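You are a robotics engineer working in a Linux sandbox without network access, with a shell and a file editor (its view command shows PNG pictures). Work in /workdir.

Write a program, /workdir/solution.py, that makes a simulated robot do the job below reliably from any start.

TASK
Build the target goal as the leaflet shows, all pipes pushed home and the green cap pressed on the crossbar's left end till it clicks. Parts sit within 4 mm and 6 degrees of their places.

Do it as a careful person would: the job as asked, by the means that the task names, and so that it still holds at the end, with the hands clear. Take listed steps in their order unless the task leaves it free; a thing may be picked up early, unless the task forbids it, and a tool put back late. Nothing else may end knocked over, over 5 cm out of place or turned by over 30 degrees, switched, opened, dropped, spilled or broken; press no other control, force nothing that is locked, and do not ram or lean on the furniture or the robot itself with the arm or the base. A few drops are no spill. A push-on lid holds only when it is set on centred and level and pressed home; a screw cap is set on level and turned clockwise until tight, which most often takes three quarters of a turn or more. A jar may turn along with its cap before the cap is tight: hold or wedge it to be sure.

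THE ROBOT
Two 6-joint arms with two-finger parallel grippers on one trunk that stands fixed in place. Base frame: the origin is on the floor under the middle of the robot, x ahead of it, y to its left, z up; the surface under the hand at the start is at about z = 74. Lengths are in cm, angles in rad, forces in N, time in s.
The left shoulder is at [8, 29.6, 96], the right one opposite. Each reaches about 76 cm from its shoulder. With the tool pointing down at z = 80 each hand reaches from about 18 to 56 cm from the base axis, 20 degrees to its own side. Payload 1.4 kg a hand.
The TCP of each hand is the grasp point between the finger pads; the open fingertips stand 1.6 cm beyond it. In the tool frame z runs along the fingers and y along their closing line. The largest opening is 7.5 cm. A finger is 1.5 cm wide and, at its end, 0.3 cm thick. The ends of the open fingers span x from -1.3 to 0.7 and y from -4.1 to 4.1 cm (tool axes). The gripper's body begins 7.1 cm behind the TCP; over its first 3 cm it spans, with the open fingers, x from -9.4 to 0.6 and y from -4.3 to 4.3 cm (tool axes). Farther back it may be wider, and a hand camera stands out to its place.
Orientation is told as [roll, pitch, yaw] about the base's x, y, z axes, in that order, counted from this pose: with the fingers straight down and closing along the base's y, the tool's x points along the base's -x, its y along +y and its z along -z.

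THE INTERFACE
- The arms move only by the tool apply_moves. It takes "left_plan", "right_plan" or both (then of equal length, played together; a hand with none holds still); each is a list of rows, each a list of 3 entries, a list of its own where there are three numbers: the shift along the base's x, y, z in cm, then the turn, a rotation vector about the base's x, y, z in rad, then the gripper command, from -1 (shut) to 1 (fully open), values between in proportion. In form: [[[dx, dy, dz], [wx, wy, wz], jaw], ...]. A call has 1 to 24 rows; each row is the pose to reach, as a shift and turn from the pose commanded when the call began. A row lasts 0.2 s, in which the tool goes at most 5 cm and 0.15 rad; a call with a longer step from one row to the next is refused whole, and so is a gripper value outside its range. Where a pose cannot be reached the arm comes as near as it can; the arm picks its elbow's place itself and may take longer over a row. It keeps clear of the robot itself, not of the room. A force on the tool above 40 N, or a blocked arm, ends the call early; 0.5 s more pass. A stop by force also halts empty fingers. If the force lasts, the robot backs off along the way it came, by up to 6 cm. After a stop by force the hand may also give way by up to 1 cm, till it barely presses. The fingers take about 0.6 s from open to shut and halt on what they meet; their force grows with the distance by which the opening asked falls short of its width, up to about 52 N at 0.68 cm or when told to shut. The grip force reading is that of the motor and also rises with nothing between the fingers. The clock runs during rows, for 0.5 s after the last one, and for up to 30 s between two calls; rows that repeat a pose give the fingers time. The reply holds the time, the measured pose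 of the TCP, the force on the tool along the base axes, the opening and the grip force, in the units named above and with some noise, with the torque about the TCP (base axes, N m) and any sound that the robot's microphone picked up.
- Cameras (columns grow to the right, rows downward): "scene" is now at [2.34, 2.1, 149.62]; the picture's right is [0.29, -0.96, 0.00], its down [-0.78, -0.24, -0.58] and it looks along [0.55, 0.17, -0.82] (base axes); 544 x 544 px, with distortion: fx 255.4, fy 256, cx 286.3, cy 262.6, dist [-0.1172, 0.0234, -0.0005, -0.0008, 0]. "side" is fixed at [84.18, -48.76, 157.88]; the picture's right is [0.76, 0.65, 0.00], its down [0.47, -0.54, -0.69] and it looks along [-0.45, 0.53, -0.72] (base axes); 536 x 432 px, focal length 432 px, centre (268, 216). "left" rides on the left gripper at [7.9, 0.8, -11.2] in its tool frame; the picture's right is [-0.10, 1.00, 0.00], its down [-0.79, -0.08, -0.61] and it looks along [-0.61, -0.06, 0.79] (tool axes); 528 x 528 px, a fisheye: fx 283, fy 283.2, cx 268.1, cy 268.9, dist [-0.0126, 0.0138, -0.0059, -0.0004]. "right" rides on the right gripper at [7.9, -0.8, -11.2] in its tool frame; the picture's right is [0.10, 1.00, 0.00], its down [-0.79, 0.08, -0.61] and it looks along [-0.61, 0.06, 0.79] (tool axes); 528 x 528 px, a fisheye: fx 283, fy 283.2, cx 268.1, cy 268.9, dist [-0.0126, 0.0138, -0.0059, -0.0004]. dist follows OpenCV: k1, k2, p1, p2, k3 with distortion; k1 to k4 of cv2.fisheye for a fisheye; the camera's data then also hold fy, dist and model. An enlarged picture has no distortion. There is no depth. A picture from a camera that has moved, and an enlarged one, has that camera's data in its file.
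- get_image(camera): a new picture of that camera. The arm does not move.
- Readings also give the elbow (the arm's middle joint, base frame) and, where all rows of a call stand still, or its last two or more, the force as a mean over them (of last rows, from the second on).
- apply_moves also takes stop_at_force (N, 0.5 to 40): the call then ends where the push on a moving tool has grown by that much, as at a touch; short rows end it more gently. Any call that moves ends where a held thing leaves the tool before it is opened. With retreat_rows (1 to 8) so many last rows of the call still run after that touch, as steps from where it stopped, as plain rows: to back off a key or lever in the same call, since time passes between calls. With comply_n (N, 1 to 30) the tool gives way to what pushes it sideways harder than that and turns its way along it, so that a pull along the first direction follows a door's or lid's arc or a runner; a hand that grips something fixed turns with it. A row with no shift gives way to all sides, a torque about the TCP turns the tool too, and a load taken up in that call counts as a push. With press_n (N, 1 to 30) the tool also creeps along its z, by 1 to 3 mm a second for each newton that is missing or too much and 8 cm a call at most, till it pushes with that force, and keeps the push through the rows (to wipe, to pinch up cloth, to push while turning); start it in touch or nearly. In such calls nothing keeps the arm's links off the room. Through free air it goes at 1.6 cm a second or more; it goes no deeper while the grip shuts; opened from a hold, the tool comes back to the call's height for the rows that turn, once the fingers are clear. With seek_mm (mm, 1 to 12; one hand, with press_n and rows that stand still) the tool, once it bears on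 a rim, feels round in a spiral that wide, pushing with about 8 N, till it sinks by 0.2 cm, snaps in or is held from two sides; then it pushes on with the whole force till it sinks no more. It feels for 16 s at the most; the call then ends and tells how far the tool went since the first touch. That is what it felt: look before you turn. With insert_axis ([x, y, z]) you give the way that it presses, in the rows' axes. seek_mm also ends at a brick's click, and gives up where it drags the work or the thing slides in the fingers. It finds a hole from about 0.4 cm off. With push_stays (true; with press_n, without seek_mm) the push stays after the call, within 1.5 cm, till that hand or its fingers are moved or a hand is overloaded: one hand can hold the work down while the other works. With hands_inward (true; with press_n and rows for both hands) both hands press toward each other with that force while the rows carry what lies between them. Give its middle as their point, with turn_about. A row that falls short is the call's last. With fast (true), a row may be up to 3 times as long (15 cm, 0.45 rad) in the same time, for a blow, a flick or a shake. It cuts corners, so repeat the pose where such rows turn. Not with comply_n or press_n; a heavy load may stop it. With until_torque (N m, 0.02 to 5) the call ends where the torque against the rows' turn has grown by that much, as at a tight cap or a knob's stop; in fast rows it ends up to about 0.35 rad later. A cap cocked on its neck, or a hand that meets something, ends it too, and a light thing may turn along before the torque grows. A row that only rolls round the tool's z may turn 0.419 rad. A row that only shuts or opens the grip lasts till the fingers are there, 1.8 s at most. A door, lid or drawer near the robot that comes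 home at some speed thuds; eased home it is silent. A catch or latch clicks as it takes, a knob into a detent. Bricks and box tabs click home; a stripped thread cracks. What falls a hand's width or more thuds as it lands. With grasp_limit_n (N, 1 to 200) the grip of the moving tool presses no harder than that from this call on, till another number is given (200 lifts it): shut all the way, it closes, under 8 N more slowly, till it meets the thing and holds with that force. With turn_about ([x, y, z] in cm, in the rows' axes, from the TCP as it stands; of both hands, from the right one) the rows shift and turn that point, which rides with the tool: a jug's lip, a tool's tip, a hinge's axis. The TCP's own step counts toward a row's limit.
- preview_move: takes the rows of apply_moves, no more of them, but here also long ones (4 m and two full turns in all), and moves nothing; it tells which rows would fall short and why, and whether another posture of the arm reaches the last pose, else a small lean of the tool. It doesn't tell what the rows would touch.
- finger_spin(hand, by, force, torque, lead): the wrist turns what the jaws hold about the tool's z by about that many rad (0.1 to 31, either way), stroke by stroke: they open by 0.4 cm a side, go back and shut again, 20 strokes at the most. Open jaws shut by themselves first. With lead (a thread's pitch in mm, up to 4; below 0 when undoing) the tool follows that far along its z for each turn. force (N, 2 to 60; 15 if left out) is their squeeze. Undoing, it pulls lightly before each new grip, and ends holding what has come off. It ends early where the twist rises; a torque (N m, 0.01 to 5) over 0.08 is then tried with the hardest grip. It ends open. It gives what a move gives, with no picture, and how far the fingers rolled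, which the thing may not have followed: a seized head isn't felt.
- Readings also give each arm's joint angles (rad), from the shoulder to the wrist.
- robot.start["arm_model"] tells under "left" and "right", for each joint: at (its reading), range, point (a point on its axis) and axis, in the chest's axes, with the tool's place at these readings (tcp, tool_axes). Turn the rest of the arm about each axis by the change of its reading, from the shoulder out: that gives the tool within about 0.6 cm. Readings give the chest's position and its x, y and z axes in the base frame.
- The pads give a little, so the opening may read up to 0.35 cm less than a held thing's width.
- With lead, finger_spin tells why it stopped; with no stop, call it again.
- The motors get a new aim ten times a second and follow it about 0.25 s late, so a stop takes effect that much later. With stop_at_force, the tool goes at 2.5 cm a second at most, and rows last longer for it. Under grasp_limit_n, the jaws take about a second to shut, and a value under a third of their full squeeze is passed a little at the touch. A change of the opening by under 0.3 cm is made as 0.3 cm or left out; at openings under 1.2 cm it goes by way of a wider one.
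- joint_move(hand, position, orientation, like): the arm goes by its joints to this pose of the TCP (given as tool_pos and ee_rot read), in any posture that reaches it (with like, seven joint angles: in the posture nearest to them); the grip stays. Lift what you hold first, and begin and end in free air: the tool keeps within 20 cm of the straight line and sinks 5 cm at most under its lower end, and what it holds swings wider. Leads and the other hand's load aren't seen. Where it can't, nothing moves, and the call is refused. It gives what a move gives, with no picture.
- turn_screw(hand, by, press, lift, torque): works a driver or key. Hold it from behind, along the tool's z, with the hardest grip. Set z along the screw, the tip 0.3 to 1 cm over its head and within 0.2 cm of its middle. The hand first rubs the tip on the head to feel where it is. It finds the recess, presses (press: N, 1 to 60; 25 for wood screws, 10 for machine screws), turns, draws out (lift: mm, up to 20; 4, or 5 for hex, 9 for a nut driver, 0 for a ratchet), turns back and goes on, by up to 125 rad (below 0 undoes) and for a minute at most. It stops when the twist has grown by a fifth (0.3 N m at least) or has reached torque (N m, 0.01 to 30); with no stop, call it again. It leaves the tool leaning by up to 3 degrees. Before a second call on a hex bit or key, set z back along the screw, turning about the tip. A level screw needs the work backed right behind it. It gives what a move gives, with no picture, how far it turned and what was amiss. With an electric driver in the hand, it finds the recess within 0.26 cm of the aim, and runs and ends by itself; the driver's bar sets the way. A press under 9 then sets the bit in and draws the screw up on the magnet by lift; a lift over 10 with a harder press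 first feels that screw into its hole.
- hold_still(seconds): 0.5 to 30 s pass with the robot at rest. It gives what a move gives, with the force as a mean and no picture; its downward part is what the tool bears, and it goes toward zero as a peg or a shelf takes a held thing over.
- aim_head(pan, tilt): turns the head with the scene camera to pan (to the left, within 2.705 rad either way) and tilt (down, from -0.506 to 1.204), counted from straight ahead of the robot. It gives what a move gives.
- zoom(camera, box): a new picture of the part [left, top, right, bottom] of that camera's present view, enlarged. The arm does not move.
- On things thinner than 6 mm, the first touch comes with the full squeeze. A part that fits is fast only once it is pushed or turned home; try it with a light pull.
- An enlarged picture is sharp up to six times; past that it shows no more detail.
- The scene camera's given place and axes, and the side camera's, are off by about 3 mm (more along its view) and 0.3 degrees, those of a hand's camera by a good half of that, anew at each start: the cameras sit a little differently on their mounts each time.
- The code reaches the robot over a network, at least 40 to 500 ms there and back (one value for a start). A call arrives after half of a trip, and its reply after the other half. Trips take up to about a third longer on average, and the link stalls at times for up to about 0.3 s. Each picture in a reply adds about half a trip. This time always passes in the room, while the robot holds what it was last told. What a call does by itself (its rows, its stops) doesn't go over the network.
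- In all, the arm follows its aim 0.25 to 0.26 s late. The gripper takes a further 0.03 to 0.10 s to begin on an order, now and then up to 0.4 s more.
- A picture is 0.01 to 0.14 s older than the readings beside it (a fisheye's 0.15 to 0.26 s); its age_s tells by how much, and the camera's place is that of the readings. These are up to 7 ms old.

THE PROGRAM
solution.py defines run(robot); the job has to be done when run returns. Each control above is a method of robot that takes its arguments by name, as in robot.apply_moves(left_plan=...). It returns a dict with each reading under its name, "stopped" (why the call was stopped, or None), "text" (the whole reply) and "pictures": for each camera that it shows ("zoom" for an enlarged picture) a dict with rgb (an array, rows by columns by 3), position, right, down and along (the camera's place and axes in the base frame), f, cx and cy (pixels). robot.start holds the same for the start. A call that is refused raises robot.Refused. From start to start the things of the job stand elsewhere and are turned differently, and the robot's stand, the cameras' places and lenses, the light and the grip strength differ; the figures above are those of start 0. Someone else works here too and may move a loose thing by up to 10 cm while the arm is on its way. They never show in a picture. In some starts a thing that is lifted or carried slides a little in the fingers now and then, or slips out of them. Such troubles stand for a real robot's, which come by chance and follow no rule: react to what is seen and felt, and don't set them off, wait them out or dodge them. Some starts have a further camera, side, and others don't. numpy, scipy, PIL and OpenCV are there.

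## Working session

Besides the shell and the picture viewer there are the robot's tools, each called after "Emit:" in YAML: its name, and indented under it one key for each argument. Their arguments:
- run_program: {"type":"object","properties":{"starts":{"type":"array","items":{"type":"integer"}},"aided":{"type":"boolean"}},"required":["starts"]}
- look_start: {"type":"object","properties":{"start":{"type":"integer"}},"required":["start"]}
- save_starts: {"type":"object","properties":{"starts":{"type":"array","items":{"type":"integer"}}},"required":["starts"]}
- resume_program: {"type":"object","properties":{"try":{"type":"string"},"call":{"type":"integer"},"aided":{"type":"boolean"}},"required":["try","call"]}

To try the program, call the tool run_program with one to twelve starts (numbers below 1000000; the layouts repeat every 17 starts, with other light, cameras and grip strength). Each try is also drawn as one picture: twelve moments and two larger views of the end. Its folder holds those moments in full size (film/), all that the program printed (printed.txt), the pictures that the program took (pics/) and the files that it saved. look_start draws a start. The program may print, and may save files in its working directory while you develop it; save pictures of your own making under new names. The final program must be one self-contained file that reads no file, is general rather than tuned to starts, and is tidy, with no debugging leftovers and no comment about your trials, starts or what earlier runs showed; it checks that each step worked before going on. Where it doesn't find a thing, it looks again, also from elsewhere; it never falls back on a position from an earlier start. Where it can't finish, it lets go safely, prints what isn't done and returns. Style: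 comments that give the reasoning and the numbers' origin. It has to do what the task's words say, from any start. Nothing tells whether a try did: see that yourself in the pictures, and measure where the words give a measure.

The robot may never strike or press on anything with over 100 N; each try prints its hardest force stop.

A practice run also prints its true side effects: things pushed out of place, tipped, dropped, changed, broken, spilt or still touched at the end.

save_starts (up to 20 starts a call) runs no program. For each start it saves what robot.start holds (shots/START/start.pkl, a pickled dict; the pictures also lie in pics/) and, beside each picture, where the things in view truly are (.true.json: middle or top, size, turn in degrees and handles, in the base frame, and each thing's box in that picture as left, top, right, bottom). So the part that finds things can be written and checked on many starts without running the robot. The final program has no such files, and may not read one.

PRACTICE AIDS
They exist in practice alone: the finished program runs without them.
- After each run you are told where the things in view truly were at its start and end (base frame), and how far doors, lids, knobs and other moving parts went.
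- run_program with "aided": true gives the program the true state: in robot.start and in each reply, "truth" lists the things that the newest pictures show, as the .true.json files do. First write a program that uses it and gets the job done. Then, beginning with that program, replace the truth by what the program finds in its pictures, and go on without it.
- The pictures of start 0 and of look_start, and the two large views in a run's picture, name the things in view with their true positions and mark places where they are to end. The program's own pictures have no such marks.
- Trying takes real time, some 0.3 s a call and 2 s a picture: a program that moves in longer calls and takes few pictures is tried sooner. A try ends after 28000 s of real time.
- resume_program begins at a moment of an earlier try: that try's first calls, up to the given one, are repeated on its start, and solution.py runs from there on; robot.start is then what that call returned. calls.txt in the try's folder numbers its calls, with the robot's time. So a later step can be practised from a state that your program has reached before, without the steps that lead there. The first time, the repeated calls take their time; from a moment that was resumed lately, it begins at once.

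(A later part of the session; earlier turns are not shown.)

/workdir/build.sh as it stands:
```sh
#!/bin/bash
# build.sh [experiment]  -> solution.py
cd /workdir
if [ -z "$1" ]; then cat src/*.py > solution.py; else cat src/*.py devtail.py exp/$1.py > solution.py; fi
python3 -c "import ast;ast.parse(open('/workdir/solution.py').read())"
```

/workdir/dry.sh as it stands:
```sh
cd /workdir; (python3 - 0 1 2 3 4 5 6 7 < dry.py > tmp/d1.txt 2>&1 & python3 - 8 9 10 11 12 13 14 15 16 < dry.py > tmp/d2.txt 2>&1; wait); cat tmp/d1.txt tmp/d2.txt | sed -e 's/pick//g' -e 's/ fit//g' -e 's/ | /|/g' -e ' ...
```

```bash
cd /workdir && cat src/60_room.py; cat dry.py
```

```text
# ======================================================================================
# The room: where things are, as the cameras tell it.
# ======================================================================================

PLATFORM = 16.5              # front of the robot's platform; the table begins a little beyond it
ROBOT_BODY = [box((-20, PLATFORM), (-46, 46), (0, 88)), Tube((0, 0, 80), (0, 0, 160), 4)]    # with the mast
PLACES = np.array(list(itertools.product(range(14, 96), range(-72, 73), [0.0])))    # all within reach


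class Room(Rig):
    def __init__(self, robot):
        super().__init__(robot)
        pictures = robot.start["pictures"]
        self.rng = np.random.default_rng(0)
        self.head = Node(self.belief, camera_pose(pictures["scene"]), np.zeros(6))
        self.scene = Node(self.belief, np.eye(4), sigmas((0.3, 0.3, 0.5), 0.3 * DEG), self.head)
        self.cameras = {"scene": self.scene, "left": self.left.camera, "right": self.right.camera}
        self.lenses = {name: Lens(pictures[name]) for name in self.cameras}
        self.balances = {name: white_balance(pictures[name]) for name in self.cameras}
        self.parts = [Part(self.belief, name, kind) for name, kind in kit()]
        self.leaflet, *self.pieces = self.parts
        self.frame = self.pieces[0]
        self.frame.fitted = True
        self.supports = {}       # each part's cradles or holder, which stay when it is taken
        self.at_first = None     # the head's first picture with the arms out of the way
        self.changes = None      # the pixels that differed from it in the latest one
        self.wall = 50.0         # on the left, at least a hand's width beyond where parts are laid out

    @property
    def known(self):
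        return [part for part in self.parts if part.known and (self.frame.known or not part.fitted)]

    @property
    def stands(self):
        return [stand for stands in self.supports.values() for stand in stands]

    def blockers(self, camera):
        """All that can hide something from a camera: (owner, pose, solids, growth)."""
        result = [(part, part.pose, part.solids, 0.03) for part in self.known]
        result += [(None, *fixed, 0) for fixed in self.stands + [(np.eye(4), ROBOT_BODY[:1])]]
        for arm in self.arms:
            (T, gripper), limbs = arm.bodies()
            result.append((arm, *limbs, 0.5))
            if camera is arm.camera:     # the palm and fingers hide things from it, but not its own body
                result += [(camera, T, gripper[:3], 0.5), (arm, T, gripper[5:], 0.25)]
            else:
                result.append((arm, T, gripper, 0.3))
        return result

    def snap(self, name, points=None, margin=1.0):
        """A new view from a camera, enlarged to the points and so many cm around them."""
        camera, lens = self.cameras[name], self.lenses[name]
        half = np.inf
        if points is not None:
            local = apply(inv(camera.pose), points)
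            uv = lens.project(local)
            palm = [b[1:] for b in self.blockers(camera) if b[0] is camera]
            inside = lens.shows(uv) & ~hidden(np.array(points), camera.pose[:3, 3], palm)
            if inside.any():
                low, high = uv[inside].min(axis=0), uv[inside].max(axis=0)
                half = (high - low).max() / 2 + margin * lens.f[0] / norm(local, axis=1).mean()
        if half > 0.27 * lens.size[0]:
            picture = self.robot.get_image(camera=name)["pictures"][name]
        else:
            half = int(max(half, lens.size[0] / 12))     # sharp up to six times
            u, v = np.clip((low + high) / 2, half, lens.size - half).astype(int).tolist()
            picture = self.robot.zoom(camera=name, box=[u - half, v - half, u + half, v + half])["pictures"]["zoom"]
        if name == "scene":
            self.head.value = camera_pose(picture)
        return View(picture, camera, self.balances[name])

    def study(self, views, parts):
        """Fits parts to views taken from where the cameras now are; returns each one's Fit."""
        parts = [p for p in parts if any(v.shows(v.pixels(apply(p.pose, p.skin))).any() for v in views)]
        return fit(self.belief, views, parts, self.blockers, self.rng)

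    def visible(self, camera, points, ignore=()):
        """Which points nothing hides from a camera."""
        return ~hidden(points, camera.pose[:3, 3], [b[1:] for b in self.blockers(camera) if b[0] not in ignore])

    def claimed(self, view, points, part):
        """Which points line up with something else of the part's colour, which would look the same."""
        if part.hints and part.name == "green cap":      # it may have rolled onto the plate
            return np.zeros(len(points), bool)
        alike = [(p.pose, [s for s in p.solids if s.colour == part.colour], 0.2) for p in self.known if p is not part]
        return hidden(2 * points - view.eye, view.eye, alike)

    def note_changes(self, view):
        """Marks where a view is a fifth lighter, darker or otherwise coloured than the first."""
        if self.at_first is None:
            self.at_first = view.smooth
        change = norm(np.log((view.smooth + 20) / (self.at_first + 20)), axis=2)
        self.changes = cv2.dilate(change, np.ones((5, 5))) > 0.3

    def possible(self, points, part):
        """A fallen part isn't at points that look as they did at first, unless its like lay there."""
        if not part.fallen:
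            return np.ones(len(points), bool)
        lens = self.lenses["scene"]
        uv = lens.project(apply(inv(self.scene.pose), points))
        places = [other.taken_from[0] for other in self.parts if other.kind is part.kind and other.taken_from]
        return (self.changes.ravel()[lens.index(uv)] | ~lens.shows(uv)
                | ~self.visible(self.scene, points, [part, *self.arms])
                | (norm(points[:, None] - places, axis=2).min(axis=1) < part.reach))

    def in_sight(self, view, part):
        """The share of a part that a view shows."""
        points = apply(part.pose, part.skin)
        return np.mean(view.shows(view.pixels(points)) & self.visible(view.camera, points, [part]))

    def refit(self, views, parts, unsettle):
        """As study(), but a fit can lock on to the wrong edges, and things do shift. So it supposes
        in turn hardly any shift, a common one and a big one, and keeps what suits best."""
        saved, trials = self.belief.save(), []
        for scale, handicap, enough in ((0.15, 0, 1.15), (1, 0.02, 0.8), (6, 0.2, 0)):
            self.belief.restore(saved)
            unsettle(scale)
            results = self.study(views, parts)
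            share, worst, _ = overall(results.values())
            trials.append((share + worst / 2 - handicap, self.belief.save(), results))
            score, state, results = max(trials, key=first)
            if score > enough or not results:
                break
        self.belief.restore(state)
        return results

    def orient(self, view, parts):
        """Finds where a camera is among parts that rest, allowing for a nudge to the frame."""
        def unsettle(scale):
            self.frame.loosen(np.array([0.15, 0.15, 0.01]) * scale, Z * 0.6 * DEG * scale)
            for arm in self.arms:
                if view.camera is arm.camera or arm.part and arm.part.fitted:
                    arm.hand.loosen(WANDER[:3] * scale, WANDER[3:] * scale)

        return self.refit([view], parts, unsettle)

    def locate(self, views, part):
        """Measures where a part is among others; returns the Fit of the part."""
        saved, others = self.belief.save(), [other for other in self.known if other is not part]
        landmarks = sum(len(self.orient(view, others)) for view in views)
        result = overall(self.refit(views, [part], part.unsettle).values())
        if result.share <= FITS and 0 < landmarks < 3:       # a mere glimpse of them may have misled
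            self.belief.restore(saved)
            result = overall(self.refit(views, [part], part.unsettle).values())
        return result

    def guesses(self, view, part, rest):
        """Tries a part that rests this way at all places that show its colour, and at all turns.
        Returns the poses that suit a view best, each with its cost."""
        lying = abs(rest[2, 2]) < 0.5
        floor = (TABLE + TRAY) / 2 if part.kind.grasps else TABLE
        height = CRADLE if part.is_pipe and lying else floor - apply(rest, part.skin)[:, 2].min()
        pivot = apply(rest, part.solids[0].centre)
        rest, marks = shift((*-pivot[:2], height)) @ rest, PLACES + Z * (pivot[2] + height)
        uv = view.pixels(marks)
        keep = view.shows(uv)
        if not keep.any():
            return []
        scale = view.f[0] / norm(marks[keep].mean(axis=0) - view.eye)     # pixels per cm
        coloured = cv2.dilate(view.colour(part.colour), np.ones((int(1.5 * scale) + 1,) * 2))
        keep &= (coloured.ravel()[view.index(uv)] > 0.5) & self.possible(marks, part)
        places = PLACES[keep][self.visible(view.camera, marks[keep]) & ~self.claimed(view, marks[keep], part)]
        # Within a cell of 20 cm, the outline looks much the same everywhere.
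        cells = [places[(places // 20 == cell).all(axis=1)] for cell in np.unique(places // 20, axis=0)]
        middle = PLACES[np.argmin(norm(uv - view.size / 2, axis=1))]
        radius = norm(apply(rest, part.skin)[:, :2], axis=1).max()
        turns = 1 if part.round and not lying else int(6 + 3 * radius) * 2 + 1
        trials = []
        for T in pose(R=spin(Z, np.arange(turns) * 2 * np.pi / turns)) @ rest:
            edges = Edges(view, part, T=shift(middle) @ T, spacing=scale * part.reach / 12)
            pick = self.rng.permutation(np.flatnonzero(edges.outline))[:60]
            if len(pick):
                trials += [trial for cell in cells for trial in best_places(edges, pick, T, cell, scale)]
        best = []
        for cost, T in sorted(trials, key=first)[:400]:
            gaps = (gap(B @ shift(part.middle), T @ shift(part.middle)) for _, B in best)
            if len(best) < 6 and not any(distance < 2.5 and angle < 1.2 for distance, angle in gaps):
                best.append((cost, T))
        return [(cost, self.on_top(view, part, T) if part.fallen else T) for cost, T in best]

    def on_top(self, view, part, T):
        """A part that seems to run through others lies on them, nearer along the line of sight."""
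        nearer = (shift(by * unit(view.eye - apply(T, part.middle))) @ T for by in (0, 1.2, 2.4, 3.6))
        return next((raised for raised in nearer if not part.pierces(self.known, raised)), T)

    def trace(self, view, part, T):
        """The edges, closely spaced, that a part at this pose would show among all other things."""
        return Edges(view, part, [b[1:] for b in self.blockers(view.camera) if b[0] is not part], T, spacing=3)

    def wrong_way_round(self, view, bar):
        """Whether the crossbar has its collar at the other end. Nearly all of its outline fits either
        way, so only the sides next to its ends count; where few are seen, their share tends to a half."""
        def share(T):
            edges = self.trace(view, bar, T)
            sides = edges.ends & (np.abs(edges.tangents[:, 2]) > 0.9)
            return (edges.found()[sides].sum() + 1.5) / (sides.sum() + 3) if sides.any() else 0.5

        return share(bar.pose @ bar.end_for_end) > 2 * share(bar.pose) + 0.2

    def find_stem(self, view, target):
        """A target's disc fits at any turn, so it is turned till its stem lies where its colour shows."""
        disc = target.solids[0].centre
        turns = np.array([turn(X * angle * DEG, disc) for angle in range(0, 360, 5)])
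        stem = disc + list(itertools.product([0], (-0.6, 0, 0.6), (-DISC - 1, -DISC - 1.8)))
        points = apply(target.pose @ turns, stem).reshape(-1, 3)
        like = view.colour(target.colour).ravel()[view.index(view.pixels(points))]
        like[~self.visible(view.camera, points, [target])] = 0.4
        target.relabel(turns[like.reshape(len(turns), -1).mean(axis=1).argmax()])
        target.loosen(0, 8 * DEG * X, target.pose @ shift(disc))

    def suppose(self, part, T, view):
        """Puts a part near a pose and fits it to a view; returns how convincing that is, 0 to 1."""
        part.place(inv(view.camera.pose) @ T, view.camera)     # a guess shares its camera's errors
        part.attach(None)
        part.loosen((0.6, 0.6, 3), (0.3, 0.3, 0.6 / part.reach), shift(part.centre))
        # The frame stands on the table, a part there or on a tray, and a lost one on anything.
        height, tilt = (0.9 if part.hints else 0.3, 0.01) if part.kind.grasps else (0.08, 1e-4)
        motion = adjoint(shift(-part.centre)) @ part.motion()
        self.belief.observe(motion[2:5], np.zeros(3), (height, tilt, tilt))
        part.known = True
        if part.hints and part.kind.grasps:      # it may lie aslant
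            slant = (1 + part.fallen) * DEG * (X + Y)
            results = self.refit([view], [part], lambda scale: part.loosen(0, scale * slant, shift(part.centre)))
            if part.fallen and "target" in part.name:
                self.find_stem(view, part)
                results = self.study([view], [part])
        else:
            self.note_support(part)
            results = self.study([view], [part])
        result = results.get(part, Fit(0, 0, 0))
        edges = self.trace(view, part, part.pose)
        rim = edges.outline
        others = [p for p in self.known if p is not part and not (p.fitted and part.hints)]
        if result.share <= FITS or rim.sum() < 10 or part.pierces(others, part.pose):
            return 0
        if part.name == "crossbar" and self.wrong_way_round(view, part):
            return 0
        claimed = self.claimed(view, apply(part.pose, edges.points[rim]), part)
        contrast = edges.contrast(edges.uv[None, rim], 3, rim)[0]
        if part.hints:
            if claimed.mean() > 0.65 or self.possible(apply(part.pose, part.skin), part).mean() < 0.7:
                return 0
            contrast = np.where(edges.mouths[rim], edges.found()[rim], contrast)     # these are dark inside
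        contrast *= ~claimed
        seen = self.in_sight(view, part)
        return (np.mean([*result[:2], contrast.mean(), worst_side(contrast, edges.normal[rim])])
                * min(0.4 + seen, 0.85 + 0.15 * seen))

    def search(self, part, views, least):
        """Looks for a part in some views, and marks it as known if it scores at least so much."""
        rests = part.kind.rests if part.hints else part.kind.rests[:1]
        hints, part.known = part.hints + [part.pose] * part.known, False
        guesses = sorted([(cost - 2 * part.odds(T), T, view) for view in views for rest in rests
                          for cost, T in self.guesses(view, part, rest)], key=first)
        guesses = guesses[:9] + [(0, T, view) for T in hints for view in views]
        if part.name == "crossbar":
            guesses += [(0, T @ part.end_for_end, view) for _, T, view in guesses[:2]]
        saved, supports, trials = self.belief.save(), self.supports.copy(), []
        for _, T, view in guesses:
            trials.append((self.suppose(part, T, view) + part.odds(part.pose), part.pose, view))
            self.belief.restore(saved)
            part.known, self.supports = False, supports.copy()
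        trials.sort(key=first, reverse=True)
        part.known = any(self.suppose(part, T, view) > 0 for score, T, view in trials if score > least)
        if part.known and not part.was_lost:
            self.wall = max(self.wall, part.centre[1] + 11)

    def search_all(self, parts, views):
        """Clear finds are taken first, so that a short pipe isn't seen in a piece of a longer one."""
        for least, part in itertools.product((0.58, 0.35), parts):
            if not part.known:
                self.search(part, views, least)

    def note_support(self, part):
        """Cradles and holders look just like the tray, so their places follow from the parts'."""
        T = part.pose
        if "target" in part.name:
            self.supports[part] = [(pose(T[:3, 3] * (1, 1, 0), rot(Z * heading(T[:3, 0]))), holder_shape())]
        elif part.is_pipe:
            inset = 4.2 if part.name == "crossbar" else 2.0
            self.supports[part] = [(pose(apply(T, Z * at) * (1, 1, 0), rot(Z * heading(T[:3, 2]))), cradle_shape())
                                   for at in (inset, 2 * part.middle[2] - inset)]


"""kinematic dry run of the planner on true layouts"""
from dev import *
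GREEN=[(57,-11),(63,-27),(53.5,-26),(59,-32.5),(52,-32),(50.5,-33),(60,-30),(76.5,-33),(68,-30.5),(64,-33),(61,-26),(54.5,-27),(67,-15.5),(50.5,-26),(67,-20),(57,-32.5),(63,-28)]
NAMES={'goal frame':'frame','post pad':'pad','tee fitting':'tee','slip cap':'black cap','net panel':'net'}
ONLY=eval(os.environ.get("ONLY","()"))
class R:
    class Refused(Exception): pass
class Dry(Worker):
    def setq(s,arm,q): arm.read({arm.name+'_joint angles':np.insert(q,2,0),arm.name+'_opening':arm.opening,arm.name+'_force':[0,0,0]}); arm.command=arm.motors
    def follow(s,arm,post):
        post=np.atleast_2d(post); s.rows+=len(post)
        if os.environ.get('P') and arm.part and 'cap' in arm.part.name and len(post)>8:
            T=arm.tool_at(post); s.note('\n     %s n%d peril %.0f '%(arm.name,len(post),peril(T).sum())+' '.join('%d,%d,%d'%tuple(p) for p in T[np.linspace(0,len(T)-1,8).astype(int),:3,3])+'\n')
        s.setq(arm,post[-1])
    def send(s,*a,**k): pass
    def grip(s,arm,opening,squeeze=200): arm.jaw=min(opening,7.5); arm.opening=arm.jaw or s.w
    def close(s,arm,part,grasp): s.w=grasp.width-.1; Worker.close(s,arm,part,grasp)
    def snap(s,*a): return None
    def orient(s,*a): return {}
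    def locate(s,*a): return Fit(1,1,100)
    def review(s,v): pass
    def watch(s,*a): return True
    def enter(s,part,seat,cameras): s.glide(part.holder,seat.in_line(part,seat.depth-.5)@inv(part.value))
    def push_home(s,part,seat,least):
        s.glide(part.holder,seat.in_line(part,0)@inv(part.value))
        s.clicked=True
        st=min(a.strength(a.q,seat.pose[:3,2],seat.pose[:3,3]) for a in s.arms if a.part)
        if st<min(seat.force,28): s.note('%dN'%st)
        if b:=seat.hosts[0].holder:
            a=part.holder; res=[]
            for F in (16,24,32):
                push,at=-F*seat.pose[:3,2],part.pose[:3,3]
                qa,qb=a.q+a.strain(a.q,push,at),b.q+b.strain(b.q,-push,at)
                res.append(round(float(s.clearance(a,qa[None],3,b.bodies(qb))[0,0]),1))
            s.note('GAP%s lee%.2f/%.2f zl%s zr%s'%(res,a.leeway(qa),b.leeway(qb),a.hand.pose[:3,2].round(1),b.hand.pose[:3,2].round(1)))
    def note(s,t): s.out.append(t)
    def route(s,part,seat,*a):
        t=time.time(); r=Worker.route(s,part,seat,*a)
        if a: s.note("TIGHT"); return r
        s.note(r[0]+(r[1].name[0].upper() if r[0]=='pick' else '')+('(%.0fs)'%(time.time()-t) if time.time()-t>3 else '')+(gname(r[2]) if s.verbose and r[0] in('pick','pass') else '')); return r
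    def post_helper(s,part,seat,force):
        t=time.time(); r=Worker.post_helper(s,part,seat,force)
        h=s.other(part.holder); m=seat.mouths[-1 if h is s.right else 0]; d=m-(s.scene if h.name not in r else h.camera).pose[:3,3]
        if len(r)==3: s.note('[s%d a%d]'%(np.degrees(np.arccos(abs(unit(d*(1,0,1))@unit((m-s.scene.pose[:3,3])*(1,0,1))))),np.degrees(np.arcsin(unit(d)@seat.pose[:3,2]))))
        s.note(('NO' if h.name not in r else '')+'%d/%d'%(norm(d),np.degrees(np.arccos(abs(unit(d)@unit(m-part.holder.camera.pose[:3,3])))))+('(%ds)'%(time.time()-t) if time.time()-t>3 else ''))
        return r
def make(n,verbose=bool(os.environ.get('V'))):
    r=R(); r.start=pickle.load(open(f'shots/{n}/start.pkl','rb')); job=Dry(r); job.rows=0; job.out=[]; job.verbose=verbose
    for a in job.arms: a.value=a.value*0
    L={}
    for f in glob.glob(f'shots/{n}/pics/*.true.json'):
        for t in json.load(open(f))['things']: L[(t['name'],tuple(t['centre']))]=t
    def put(name,T):
        p=[p for p in job.parts if p.name==name and not p.known][0]; p.place(T); p.known=True; job.note_support(p); job.wall=max(job.wall,p.centre[1]+11)
    for t in L.values():
        c=np.array(t['centre']);Rz=rot(Z*(t['yaw']+90)*DEG)
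        put(NAMES.get(t['name'],t['name']),pose(c,Rz@rot(-Y*90*DEG))@shift(-Z*t['size'][2]/2) if t['tilt']>45 else pose((c[0],c[1],t['foot_top_z'][0]),Rz))
    put('green cap',shift((*GREEN[n],74)))
    f=job.frame.pose[:3,3]; put('leaflet',shift((f[0]+(14 if n==15 else 18),f[1],74)))
    for a in job.arms: job.setq(a,PARKED)
    return job
def go(job,n,hook=None):
    res=[]
    for i,(name,seat) in enumerate(job.steps()):
        job.out=[]; t=time.time()
        like=[p for p in job.parts if p.name==name and not p.fitted]
        part=min(like,key=lambda p:norm(p.centre-seat.mouths[0]))
        if hook: hook(job,i,part,seat)
        if ONLY and i not in ONLY: part.place(seat.pose); part.fitted=True; part.attach(job.frame); continue
        try: job.install(part,seat)
        except Setback as e:
            job.note('!!!! %s'%e)
            for a in job.arms: a.part=None; a.jaw=a.opening=4; job.setq(a,PARKED)
            for p in job.parts: p.holder=None
            part.place(seat.pose); part.fitted=True; part.attach(job.frame)
        res.append('%d%s:'%(i,name[0])+' '.join(job.out).replace('pickL fit','L').replace('pickR fit','R'))
    print(n,' | '.join(res),flush=True)
if __name__=='__main__':
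    for n in sys.argv[1:]: go(make(int(n)),int(n))
def upto(n,k,verbose=False):
    job=make(n,verbose)
    for i,(name,seat) in enumerate(job.steps()):
        part=min([p for p in job.parts if p.name==name and not p.fitted],key=lambda p:norm(p.centre-seat.mouths[0]))
        if i==k: return job,part,seat
        part.place(seat.pose); part.fitted=True; part.attach(job.frame)
```

```bash
cd /workdir && cp tmp/d1.txt tmp/d1_old.txt; cp tmp/d2.txt tmp/d2_old.txt; ./build.sh f1 && time bash dry.sh
```

```text
0 0s:L 33/70 44/51|sL> 23N|nR>|bL|bR 23N|yL|oL|bR 32/57|lL 32/66 33/65|lL 27N|pL|pL|tL|tL|cL> [s35 a34] [s37 a19]|gR put L NO74/56 GAP[4.0, 4.0, 4.0] lee0.21/0.22
1 0s:L 33/64|sL>|nR|bR 24N|bR|yR|oR|bR 24/58|lL 27N|lL 27N|pL|pL|tR|tR|cR [s39 a36] [s75 a27]|gR put L NO66/47 GAP[4.0, 4.0, 4.0] lee0.29/0.27
2 0s:L 25/59|sL|nR|bR|bR|yR 33/78|oR 33/84|bR 33/58|lL>|lL 24N|pL|pL|tR|tR|cL> [s48 a20] [s45 a20]|gR> NO64/69 GAP[4.0, 4.0, 4.0] lee0.92/0.18
3 0s:R|sL>|nR|bR|bR|yR 33/73|oR|bR 25/52|lL|lR 33/56|pL|pR|tR|tR|cR [s39 a26] [s37 a11]|gR put L NO69/60 GAP[4.0, 4.0, 4.0] lee0.11/0.17
4 0s:L|sR 33/64 33/63|nR|bR|bR|yR|oR|bR 25/52|lR 25N|lL>|pL|pL|tR|tR|cR [s42 a25] [s75 a35]|gR put L NO65/56 GAP[4.0, 4.0, 4.0] lee0.30/0.14
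5 0s:L|sL 27N|nR|bR|bR|yR 33/78|oR 33/85|bR 33/84|lL>|lL>|pL|pL|tR|tR put R|cR [s88 a33] [s74 a16]|gR> NO61/60 GAP[4.0, 4.0, 4.0] lee0.56/0.22
6 0s:L|sL>|nR>|bR 26N|bR|yR 32/83|oR|bR 24/53|lL 27N|lL 25N|pL|pL|tR put L|tR|cR [s40 a27] [s76 a34]|gR put L NO67/53 GAP[4.0, 4.0, 4.0] lee0.27/0.17
7 0s:L> 18N|sL> 33/54 27N|nR|bR(4s) put(3s) L(3s) 22N|bR 26N|yR|oR|bR 25/54|lL 32/57|lR 32/67 43/55|pL|pL put R|tR put L 26N|tR|cR [s36 a0] [s34 a29]|gR> NO74/57 27N GAP[4.0, 4.0, 0.0] lee0.88/0.24
8 0s:L|sL>|nR|bR 27N|bR|yR|oR 32/79|bR 25/51|lL 32/68|lR 32/56|pL|pL|tR|tR|cR [s39 a38] [s41 a24]|gR put L NO67/61 GAP[4.0, 4.0, 4.0] lee0.16/0.15
9 0s:L> 22N|sL>|nR|bR put L 26N|bR|yR 32/85|oR|bR 24/54|lL|lR 32/52 43/55|pL|pL|tR put L|tR|cR [s37 a0] [s35 a30]|gR put L NO72/57 GAP[4.0, 4.0, 4.0] lee0.31/0.23
10 0s:L|sL>|nR|bR 26N|bR|yR|oR 33/78|bR 24/51|lL 33/65|lR 33/55|pL|pR|tR|tR|cL> [s41 a23] [s40 a23]|gR put L NO67/52 GAP[4.0, 4.0, 4.0] lee0.21/0.16
11 0s:L|sL>|nR>|bR 27N|bR|yR 33/82|oR|bR 25/52|lL>|lL>|pL|pL|tR|tR|cR [s41 a39] [s42 a25]|gR put L NO66/61 GAP[4.0, 4.0, 4.0] lee0.16/0.15
12 0s:L|sL>|nR>|bL 33/74|bR|yL|oL|bR 25/57|lL|lL|pL|pL|tL|tR|cL(3s)> [s38 a0] [s33 a15]|gR> NO77/80 GAP[4.0, 4.0, 4.0] lee0.40/0.43
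13 0s:L|sL>|nR|bR|bR|yR 33/85|oR|bR 32/55|lL>|lL 24N|pL|pL|tR|tR|cR [s76 a60] 24/57 [s42 a16]|gR put L NO66/56 GAP[4.0, 4.0, 4.0] lee0.21/0.30
14 0s:L 33/64|sL>|nR|bL|bR|yR 33/80|oR 33/67|bR 33/57|lL 43/65|lL|pL|pL|tL 26N|tR|cL(4s)> [s44 a5] [s40 a20]|gR put L NO70/65 GAP[4.0, 4.0, 4.0] lee0.06/0.34
15 0s:L 33/56|sR 33/54|nR|bR 26N|bR|yR 33/84|oR|bR 25/57|lL 27N|lL 24N|pL|pL|tL|tR put R|cL> [s43 a17] [s40 a17]|gR put L NO67/62 GAP[4.0, 4.0, 4.0] lee0.16/0.17
16 0s:L> 22N|sL>|nR|bR put L 26N|bR put R|yR 32/85|oR|bR 24/54|lL|lR 32/52 43/55|pL|pL|tR put L|tR|cR [s36 a0] [s34 a30]|gR put L NO72/57 GAP[4.0, 4.0, 4.0] lee0.31/0.28
real	8m42.763s
user	15m55.429s
sys	0m0.795s
```

```bash
cd /workdir && cat src/30_belief.py; cat exp/drop.py; cat devtail.py
```

```text
# ======================================================================================
# What is known about the room: one Kalman filter over the poses of the parts, the hands
# and the cameras. Keeping them together matters, since the offset between a held part
# and its seat is known far better than where either of them is.
# ======================================================================================


def sigmas(shift_by, turn_by):
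    return np.r_[np.broadcast_to(shift_by, 3), np.broadcast_to(turn_by, 3)]


class Belief:
    def __init__(self):
        self.P = np.zeros((0, 0))
        self.unknowns = []

    def add(self, unknown, sigma):
        n = len(self.P)
        self.P = np.pad(self.P, (0, len(sigma)))
        self.P[n:, n:] = np.diag(np.square(sigma))
        self.unknowns.append(unknown)
        return slice(n, len(self.P))

    def save(self):
        return self.P.copy(), [u.value.copy() for u in self.unknowns]

    def restore(self, saved, step=None):
        """Goes back to a saved state, moved by `step` if one is given."""
        self.P = saved[0].copy()
        for unknown, value in zip(self.unknowns, saved[1]):
            unknown.value = value.copy() if step is None else unknown.moved(value, step[unknown.slot])

    def observe(self, H, miss, sigma):
        """Takes in that H times the unknowns should change by `miss`, give or take `sigma`."""
        gain = self.P @ H.T @ inv(H @ self.P @ H.T + np.diag(np.square(sigma)))
        self.restore(self.save(), gain @ miss)
        shrink = gain @ H @ self.P
        self.P -= (shrink + shrink.T) / 2


class Node:
    """An uncertain pose (`value`) relative to a parent, or to the base if it has none."""

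    def __init__(self, belief, value, sigma, parent=None):
        self.belief, self.value, self.parent = belief, value, parent
        self.slot = belief.add(self, sigma)

    @staticmethod
    def moved(value, step):
        return value @ pose(step[:3], rot(step[3:]))

    @property
    def pose(self):
        return self.value if self.parent is None else self.parent.pose @ self.value

    def motion(self):
        """How it moves, in base axes, with each of the filter's unknowns."""
        G = np.zeros((6, len(self.belief.P))) if self.parent is None else self.parent.motion()
        G[:, self.slot] += adjoint(self.pose)
        return G

    def loosen(self, shift_by, turn_by, frame=None):
        """Admits that it may have moved, along and about the axes of `frame`."""
        A = np.eye(6) if frame is None else adjoint(inv(self.pose) @ frame)
        self.belief.P[self.slot, self.slot] += A @ np.diag(sigmas(shift_by, turn_by) ** 2) @ A.T

    def fade(self, keep, sigma):
        """Lets an offset decay toward nought, with `sigma` as its lasting scatter."""
        P = self.belief.P
        self.value = between(np.eye(4), self.value, keep)
        P[self.slot] *= keep
        P[:, self.slot] *= keep
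        P[self.slot, self.slot] += np.diag(sigma ** 2) * (1 - keep ** 2)

    def place(self, value, parent=None):
        """Forgets all about it and sets it anew."""
        self.value, self.parent = value, parent
        self.belief.P[self.slot] = 0
        self.belief.P[:, self.slot] = 0

    def attach(self, parent):
        """From now on it rides with another parent; it stays where it is."""
        T, G, P = self.pose, self.motion(), self.belief.P
        if parent is not None:
            G -= parent.motion()
        F = adjoint(inv(T)) @ G
        self.parent, self.value = parent, T if parent is None else inv(parent.pose) @ T
        rows = F @ P
        P[self.slot], P[:, self.slot] = rows, rows.T
        P[self.slot, self.slot] = rows @ F.T


class Part(Node):
    def __init__(self, belief, name, kind):
        super().__init__(belief, np.eye(4), np.zeros(6))
        self.name, self.kind, self.solids = name, kind, kind.solids
        self.colour = kind.solids[0].colour
        self.round = len(kind.twins) > 2
        self.is_pipe = self.round and self.colour == "white"
        self.skin = skin_of(kind.solids, 1.5)
        self.middle = (self.skin.min(axis=0) + self.skin.max(axis=0)) / 2
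        self.reach = norm(self.skin - self.middle, axis=1).max()
        self.deceptive = self.reach < 7 and not self.round       # easily taken to lie another way than it does
        self.end_for_end = turn(Y * np.pi, self.middle)
        self.known = False      # its place is known
        self.fitted = False     # it is part of the goal
        self.seat = None        # where it sits then
        self.holder = None      # the arm that carries it
        self.as_grasped = self.value     # its pose in that arm's hand when the fingers closed
        self.tried = []         # the tool's poses in the grasps tried on it
        self.taken_from = []    # the places where it was grasped
        self.hints = []         # poses at which to look first, from its loss till it is grasped
        self.refuted = []       # poses at which it seemed to be since, but was not
        self.was_lost = False

    @property
    def centre(self):
        return apply(self.pose, self.middle)

    @property
    def fallen(self):
        """Whether it has been lost after it was in a hand, and not been grasped since."""
        return bool(self.hints and self.taken_from)

    def unsettle(self, scale=1.0):
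        """Admits a multiple of the shift (cm) and turn (degrees) that commonly goes unnoticed."""
        if self.holder and not self.fitted:      # the pads leave it free to slide and swing
            shift_by, turn_by, axes = (0.15, 0.02, 0.15), (0.3, 2, 0.3), self.holder.hand.pose
        elif self.parent:        # seated on the goal
            shift_by, turn_by, axes = 0.04, 0.3, shift(self.centre)
        elif self.fallen:        # it may lie aslant on anything
            shift_by, turn_by, axes = 0.15, 2, shift(self.centre)
        else:
            shift_by, turn_by, axes = (0.12, 0.12, 0.03), (0.2, 0.2, 1.2), shift(self.centre)
        self.loosen(np.multiply(shift_by, scale), np.multiply(turn_by, scale * DEG), axes)

    def rewind(self):
        """Goes back to how it sat when the fingers closed, as later fits seem to have gone astray."""
        self.place(self.as_grasped, self.holder.hand)
        self.unsettle(2)

    def pierces(self, others, T):
        """Whether, at this pose, it would overlap another part by more than a poor fit explains."""
        return any(distance_to(a.solids, apply(inv(A) @ B, b.skin)).min() < -0.6 for other in others
                   for (a, A), (b, B) in itertools.permutations([(self, T), (other, other.pose)]))

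    def lose(self):
        """Admits that it is not where it was thought to be."""
        if self.hints:
            self.refuted.append(self.pose)
        self.hints = self.hints or [self.pose]
        self.place(self.pose)
        self.known, self.holder, self.was_lost = False, None, True

    def odds(self, T):
        """A bonus for finding it at this pose. Someone may move a thing by 10 cm, but won't tip it.
        Where it has been looked for in vain, it may still lie another way."""
        def change(other):
            by = apply(T, self.middle) - apply(other, self.middle)
            return norm(by[:2]), abs(by[2]) > 2.5 or np.abs((T @ self.kind.twins)[:, 2, 2] - other[2, 2]).min() > 0.3

        if not self.hints:
            return 0
        far, tipped = change(self.hints[0])
        doubt = sum(0.04 if tipped else 0.15 for far, tipped in map(change, self.refuted) if far < 2)
        return (0.1 * (far < 12 and not tipped) - min(0.1, *(change(hint)[0] / 400 for hint in self.hints))
                - doubt / (1 + self.fallen))

    def relabel(self, twin):
        """Counts its pose from another of the turns that look the same."""
        A, P = adjoint(inv(twin)), self.belief.P
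        self.value, self.as_grasped = self.value @ twin, self.as_grasped @ twin
        P[self.slot] = A @ P[self.slot]
        P[:, self.slot] = P[:, self.slot] @ A.T

    def pin(self, points, other, direction, values, sigma):
        """Takes in where some of its points lie along a direction of another node or the base."""
        frame = np.eye(4) if other is None else other.pose
        points = apply(inv(frame) @ self.pose, points)
        G = adjoint(inv(frame)) @ (self.motion() - (0 if other is None else other.motion()))
        H = np.c_[direction + 0 * points, np.cross(points, direction)] @ G
        self.belief.observe(H, values - points @ direction, np.full(len(points), sigma))


# practice only: the hand opens once in each step's first carry, to exercise the search for a lost part
NAMES={'goal frame':'frame','post pad':'pad','tee fitting':'tee','slip cap':'black cap','net panel':'net'}
DONE=[0]; DROPPED=set(); RNG=[None]; SEEN={}; RES=[]
class GiveUp(Exception): pass
_travel=Planner.travel
def travel(s,arm,goal):
    part=arm.part
    if part and not part.fitted and DONE[0] not in DROPPED and not s.other(arm).part:
        DROPPED.add(DONE[0])
        postures=s.path(arm,goal)
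        if postures is None: raise Setback('no clear path')
        k=min(int(RNG[0].integers(5,13)),len(postures)-2)
        s.follow(arm,postures[:k])
        log('DROP',part.name,part.centre,k,len(postures))
        s.grip(arm,arm.opening+1.5); s.grip(arm,0,part.kind.squeeze)
        raise Setback('dropped on purpose')
    _travel(s,arm,goal)
Planner.travel=travel
def _tr(s,r,*a,**k):
    for t in s.robot.last.get('truth') or []:
        SEEN.setdefault(NAMES.get(t['name'],t['name']),{})[tuple(np.round(t['centre']))]=t
wrap(Room,'snap',after=_tr)
def _sv(s,*a):
    for p in s.pieces:
        if p.hints:
            ts=list(SEEN.get(p.name,{}).values())
            log('TRUTH',p.name,p.known,p.centre,'|',*['%s y%.0f t%.0f'%(t['centre'],t['yaw'],t['tilt']) for t in ts])
            if not p.known and any(t['centre'][2]<60 for t in ts): raise GiveUp('floor')
wrap(Worker,'survey',before=lambda s:SEEN.clear(),after=_sv)
_find=Worker.find
def find(s,parts):
    try: _find(s,parts)
    except Setback as e:
        if 'nowhere' in str(e): _sv(s); raise GiveUp('nowhere')
        raise
Worker.find=find
def experiment(robot,job,tag):
    RNG[0]=np.random.default_rng(int(abs(robot.start['left_tool_pos'][1])*1000))
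    job=Worker(robot); job.persist(job.prepare); checkpoint(job,0)
    try:
        for name,seat in job.steps():
            if name=='net' and len(seat.hosts)<2: continue
            log('STEP',DONE[0],name); n=len(SB)
            try: r='ok' if job.persist(job.add,name,seat) else 'FAIL'
            except GiveUp as e: r=str(e); job.trouble=None
            RES.append('%s:%s/%d'%(name,r,len(SB)-n)); log('RESULT',RES[-1])
            if r!='ok':
                if any(a.part for a in job.arms): job.persist(job.stand_back)
                for p in [p for p in job.pieces if p.name==name and p.was_lost and not p.fitted]:
                    job.pieces.remove(p); p.name='gone'
                    if not p.known: p.hints=[]
            DONE[0]+=1; checkpoint(job,DONE[0])
    except ValueError: log(traceback.format_exc())
    print(*RES); finish(job)
# ---------------------------------------------------------------- development only
import pickle,sys,os,time,types,io,glob,traceback,shutil
from PIL import Image
np.set_printoptions(precision=2,suppress=True,linewidth=200)
_G=globals()
class _P(pickle.Pickler):
    def persistent_id(s,o):
        if isinstance(o,type) and _G.get(o.__name__) is o: return o.__name__
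        if isinstance(o,Tap): return 'TAP'
def _load(f,tap):
    u=pickle.Unpickler(open(f,'rb')); u.persistent_load=lambda n: tap if n=='TAP' else _G[n]; return u.load()
_LOG=[None];_T0=time.time()
def log(*a):
    if _LOG[0] is None: _LOG[0]=open('log.txt','w')
    print('%4d'%(time.time()-_T0),'#%d'%Tap.n,*a,file=_LOG[0],flush=True)
class Tap:
    n=0
    def __init__(s,r): s.r=r; s.start=r.start; s.Refused=r.Refused; s.calls=[]; s.truth={}
    def __getattr__(s,name):
        def f(**k):
            t=time.time()
            try: r=getattr(s.r,name)(**k)
            except s.Refused as e: log('  REPLY REFUSED',str(e)[:200]); raise
            Tap.n+=1
            d=dict(r); d['pictures']={a:{x:y for x,y in v.items() if x!='rgb'} for a,v in r.get('pictures',{}).items()}
            s.calls.append((Tap.n,name,k,d,time.time()-t)); s.last=r
            odd=[l for l in r['text'].split('\n')[1:] if not l.startswith(('left_','right_','chest','head','left joints','right joints','stops so far'))]
            if name not in('zoom','get_image') and (odd or r['stopped']): log('  REPLY',odd,r['stopped'])
            return r
        return f
def checkpoint(job,tag):
    _P(open('cp_%04d.pkl'%Tap.n,'wb')).dump((job,Tap.n,tag)); log('CHECKPOINT',tag)
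def overlay(view,sets,k=1):
    im=np.ascontiguousarray(np.clip(view.rgb,0,255).astype(np.uint8))
    for e in sets:
        if not len(e): continue
        off,w=e.match(2.5)
        for p,o,ww in zip(e.uv,off,w):
            cv2.circle(im,tuple(np.round(p*8).astype(int).tolist()),6,(0,255,0) if ww>0 and abs(o)<1.2 else (255,0,255),-1,cv2.LINE_AA,3)
    return im
def wrap(cls,name,before=None,after=None):
    if not hasattr(cls,name): return
    f=getattr(cls,name)
    def g(s,*a,**k):
        c=before(s,*a,**k) if before else None
        t=time.time(); r=f(s,*a,**k)
        if after: after(s,r,c,time.time()-t,*a,**k)
        return r
    setattr(cls,name,g)
def _refit(s,r,c,dt,views,parts,*a,**k):
    if QUIET[0] or not r: return
    cams=[[n for n,c in s.cameras.items() if c is v.camera][0] for v in views]
    log('  view',*['%s%d'%(c[0],v.f[0]) for c,v in zip(cams,views)],'n%d'%(NS[0]-c),' '.join('%s:%d/%d'%(p.name.replace(' ','')[:6],v[0]*100,v[1]*100) for p,v in r.items()))
    for view in views:
        b=s.blockers(view.camera)
        if len(parts)==1 or view.f[0]<300 or cams[0]=='scene': Image.fromarray(overlay(view,[Edges(view,p,[x[1:] for x in b if x[0] is not p]) for p in s.known if view.shows(view.pixels(apply(p.pose,p.skin))).any()])).save('ov_%04d.jpg'%view.n,quality=88)
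NS=[0]
wrap(Room,'study',before=lambda *a:NS.__setitem__(0,NS[0]+1))
wrap(Room,'refit',before=lambda *a:NS[0],after=_refit)
wrap(Room,'snap',after=lambda s,r,*a,**k:setattr(r,'n',Tap.n))
QUIET=[0]
def _sb(s,part,*a): QUIET[0]=1; SC.clear()
def _sa(s,r,c,dt,part,*a): QUIET[0]=0; log('search',part.name,part.known,part.centre,'z',part.pose[:3,2],np.array(SC),'%.0fs'%dt)
SC=[]
wrap(Room,'search',_sb,_sa); wrap(Room,'suppose',after=lambda s,r,*a:SC.append(r))
wrap(Part,'lose',before=lambda s:log('LOST',s.name,s.centre))
def _sbinit(s,*a): log('SETBACK',*a); SB.append(Tap.n); Exception.__init__(s,*a)
Setback.__init__=_sbinit
def gname(g):
    R=g.tool[:3,:3]; return 'at%s z%s x%s w%.1f'%(g.tool[:3,3].round(1),R[:,2].round(1),R[:,0].round(1),g.width)
def _route(s,r,c,dt,part,*a):
    log('route',part.name,part.centre,r[0],r[1].name if r[0]=='pick' else '',gname(r[2]) if r[0] in('pick','pass') else '','%.1fs'%dt)
wrap(Planner,'route',after=_route)
MOVES=[]
def _follow(s,r,c,dt,arm,post,*a,**k):
    post=np.atleast_2d(post); e=arm.q-post[-1]; MOVES.append((arm.name,c,post,arm.q,arm.motors,arm.weight(arm.q),Tap.n))
    log('  move',arm.name,len(post),arm.hand.pose[:3,3],'err',arm.hand.pose[:3,3]-arm.tool_at(post[-1])[:3,3],'dq',((post[-1]-c[0])*1e3).round().astype(int),'e',(e*1e3).round().astype(int),'F',arm.force.round(0))
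wrap(Rig,'follow',before=lambda s,arm,*a,**k:(arm.q,arm.motors,arm.slack),after=_follow)
wrap(Rig,'grip',after=lambda s,r,c,dt,arm,*a,**k:log('  grip',arm.name,a,arm.opening,s.robot.last[arm.name+'_grip_force']))
def from_truth(job,truth):
    names={'goal frame':'frame','post pad':'pad','tee fitting':'tee','slip cap':'black cap','net panel':'net'}
    for t in truth:
        n=names.get(t['name'],t['name']);c=np.array(t['centre']);R=rot(Z*(t['yaw']+90)*DEG)
        T=pose(c,R@rot(-Y*90*DEG))@shift(-Z*t['size'][2]/2) if t['tilt']>45 else pose((c[0],c[1],t['foot_top_z'][0]),R)
        p=[p for p in job.parts if p.name==n and not p.known][0]
        p.place(T);p.loosen((.1,.1,.03),(.001,.001,.5*DEG),shift(c));p.known=True
    job.note_stands()
def side(job,point,half=14):
    c=job.robot.start['pictures'].get('side')
    if c is None: return
    l=apply(inv(camera_pose(c)),point); u,v=Lens(c).project(l[None])[0]; h=int(half*c['f']/l[2]); u=int(np.clip(u,h,536-h));v=int(np.clip(v,h,432-h))
    Image.fromarray(job.robot.zoom(camera='side',box=[u-h,v-h,u+h,v+h])['pictures']['zoom']['rgb']).save('ov_%04d.jpg'%Tap.n)
def finish(job):
    try: job.persist(job.stand_back)
    except Exception: log(traceback.format_exc())
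    m=job.missing(); truth_report(job); log('DONE',m); print('missing',m,'setbacks',SB)
SB=[]
def run(robot):
    tap=Tap(robot)
    try:
        shutil.copy('/workdir/solution.py','solution_used.py')
        if robot.start.get('clock',1)>0:
            job,Tap.n,tag=_load(open('/workdir/resume.txt').read().strip(),tap)
            tap.start=pickle.load(open(os.path.dirname(open('/workdir/resume.txt').read().strip())+'/start.pkl','rb'))
        else: job,tag=None,None
        pickle.dump(tap.start,open('start.pkl','wb'))
        experiment(tap,job,tag)
    except Exception: log(traceback.format_exc()); print(traceback.format_exc()[-150:])
    finally: pickle.dump((tap.calls,MOVES),open('calls.pkl','wb'))
def _doubt(self, frame, other=None):
    G = adjoint(inv(frame)) @ (self.motion() - (0 if other is None else other.motion()))
    return np.sqrt(np.maximum(np.diag(G @ self.belief.P @ G.T), 0))
Node.doubt=_doubt
def _watch(s,r,c,dt,part,seat,*a,**k):
    o=seat.offset(part); log('OFFSET',o[0],o[1]/DEG,'gates',seat.depth,'doubt',part.doubt(part.pose,seat.hosts[0])*sigmas(1,1/DEG))
wrap(Worker,'watch',after=_watch)
def _press(s,r,c,dt,part,seat,force,*a,**k):
    o=seat.offset(part); log('  press',force,'F',part.holder.force.round(1),o[0],o[1]/DEG,part.holder.opening)
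wrap(Worker,'press',after=_press)
def truth_report(job):
    """believed against true places, frame axes"""
    t=job.robot.last.get('truth')
    if not t: return
    names={'goal frame':'frame','post pad':'pad','tee fitting':'tee','slip cap':'black cap','net panel':'net'}
    fr=[x for x in t if x['name']=='goal frame']
    if not fr: return
    c=np.array(fr[0]['centre']); F=pose((c[0],c[1],74),rot(Z*(fr[0]['yaw']+90)*DEG))
    log('TRUE frame',c,fr[0]['yaw'],fr[0]['tilt'],'believed',job.frame.pose[:3,3])
    for p in job.parts[2:]:
        if p.fitted:
            xs=[x for x in t if names.get(x['name'],x['name'])==p.name]
            if xs:
                x=min(xs,key=lambda x:norm(np.array(x['centre'])-p.centre))
                log('TRUE',p.name,apply(inv(F),x['centre']),'yaw %.1f tilt %.1f'%(x['yaw']-fr[0]['yaw'],x['tilt']),np.array(x['foot_top_z'])-74,'believed',apply(inv(job.frame.pose),p.centre),rotvec((inv(job.frame.pose)@p.pose)[:3,:3])/DEG)
wrap(Worker,'inspect',after=lambda s,r,c,dt,part,seat,*a:log('END',seat.offset(part)[0],seat.offset(part)[1]/DEG))
def true_leans(job):
    t=job.robot.last.get('truth') or []
    fr=[x for x in t if x['name']=='goal frame']
    if not fr: return None
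    c=np.array(fr[0]['centre']); F=pose((c[0],c[1],74),rot(Z*(fr[0]['yaw']+90)*DEG)); out=np.full((4,3),np.nan)
    for x in t:
        if x['name'] in('tee fitting','slip cap'):
            p=apply(inv(F),x['centre']); out[2*(p[0]>0)+(p[1]<0)]=p-np.r_[np.sign(p[:2])*(6,12.5),15.2 if p[0]>0 else 20.2]
    return out,c,fr[0]['yaw'],fr[0]['tilt']
TL=[None]
wrap(Room,'snap',after=lambda s,r,c,dt,name,*a,**k:name=='scene' and TL.__setitem__(0,true_leans(s)))
def _gauge(s,r,c,dt,*a):
    R=s.frame.pose[:3,:3]; t=TL[0]
    log('GAUGE','H' if any(x.part for x in s.arms) else '-',np.ravel([(R.T@_lean(s,p))[:2] for p in s.fitted('tee')+s.fitted('black cap')]),*(('T',t[0][:2,:2].ravel(),t[0][:2,2],*t[1:]) if t else ()))
_lean=Worker.lean
wrap(Worker,'gauge',after=_gauge)
```

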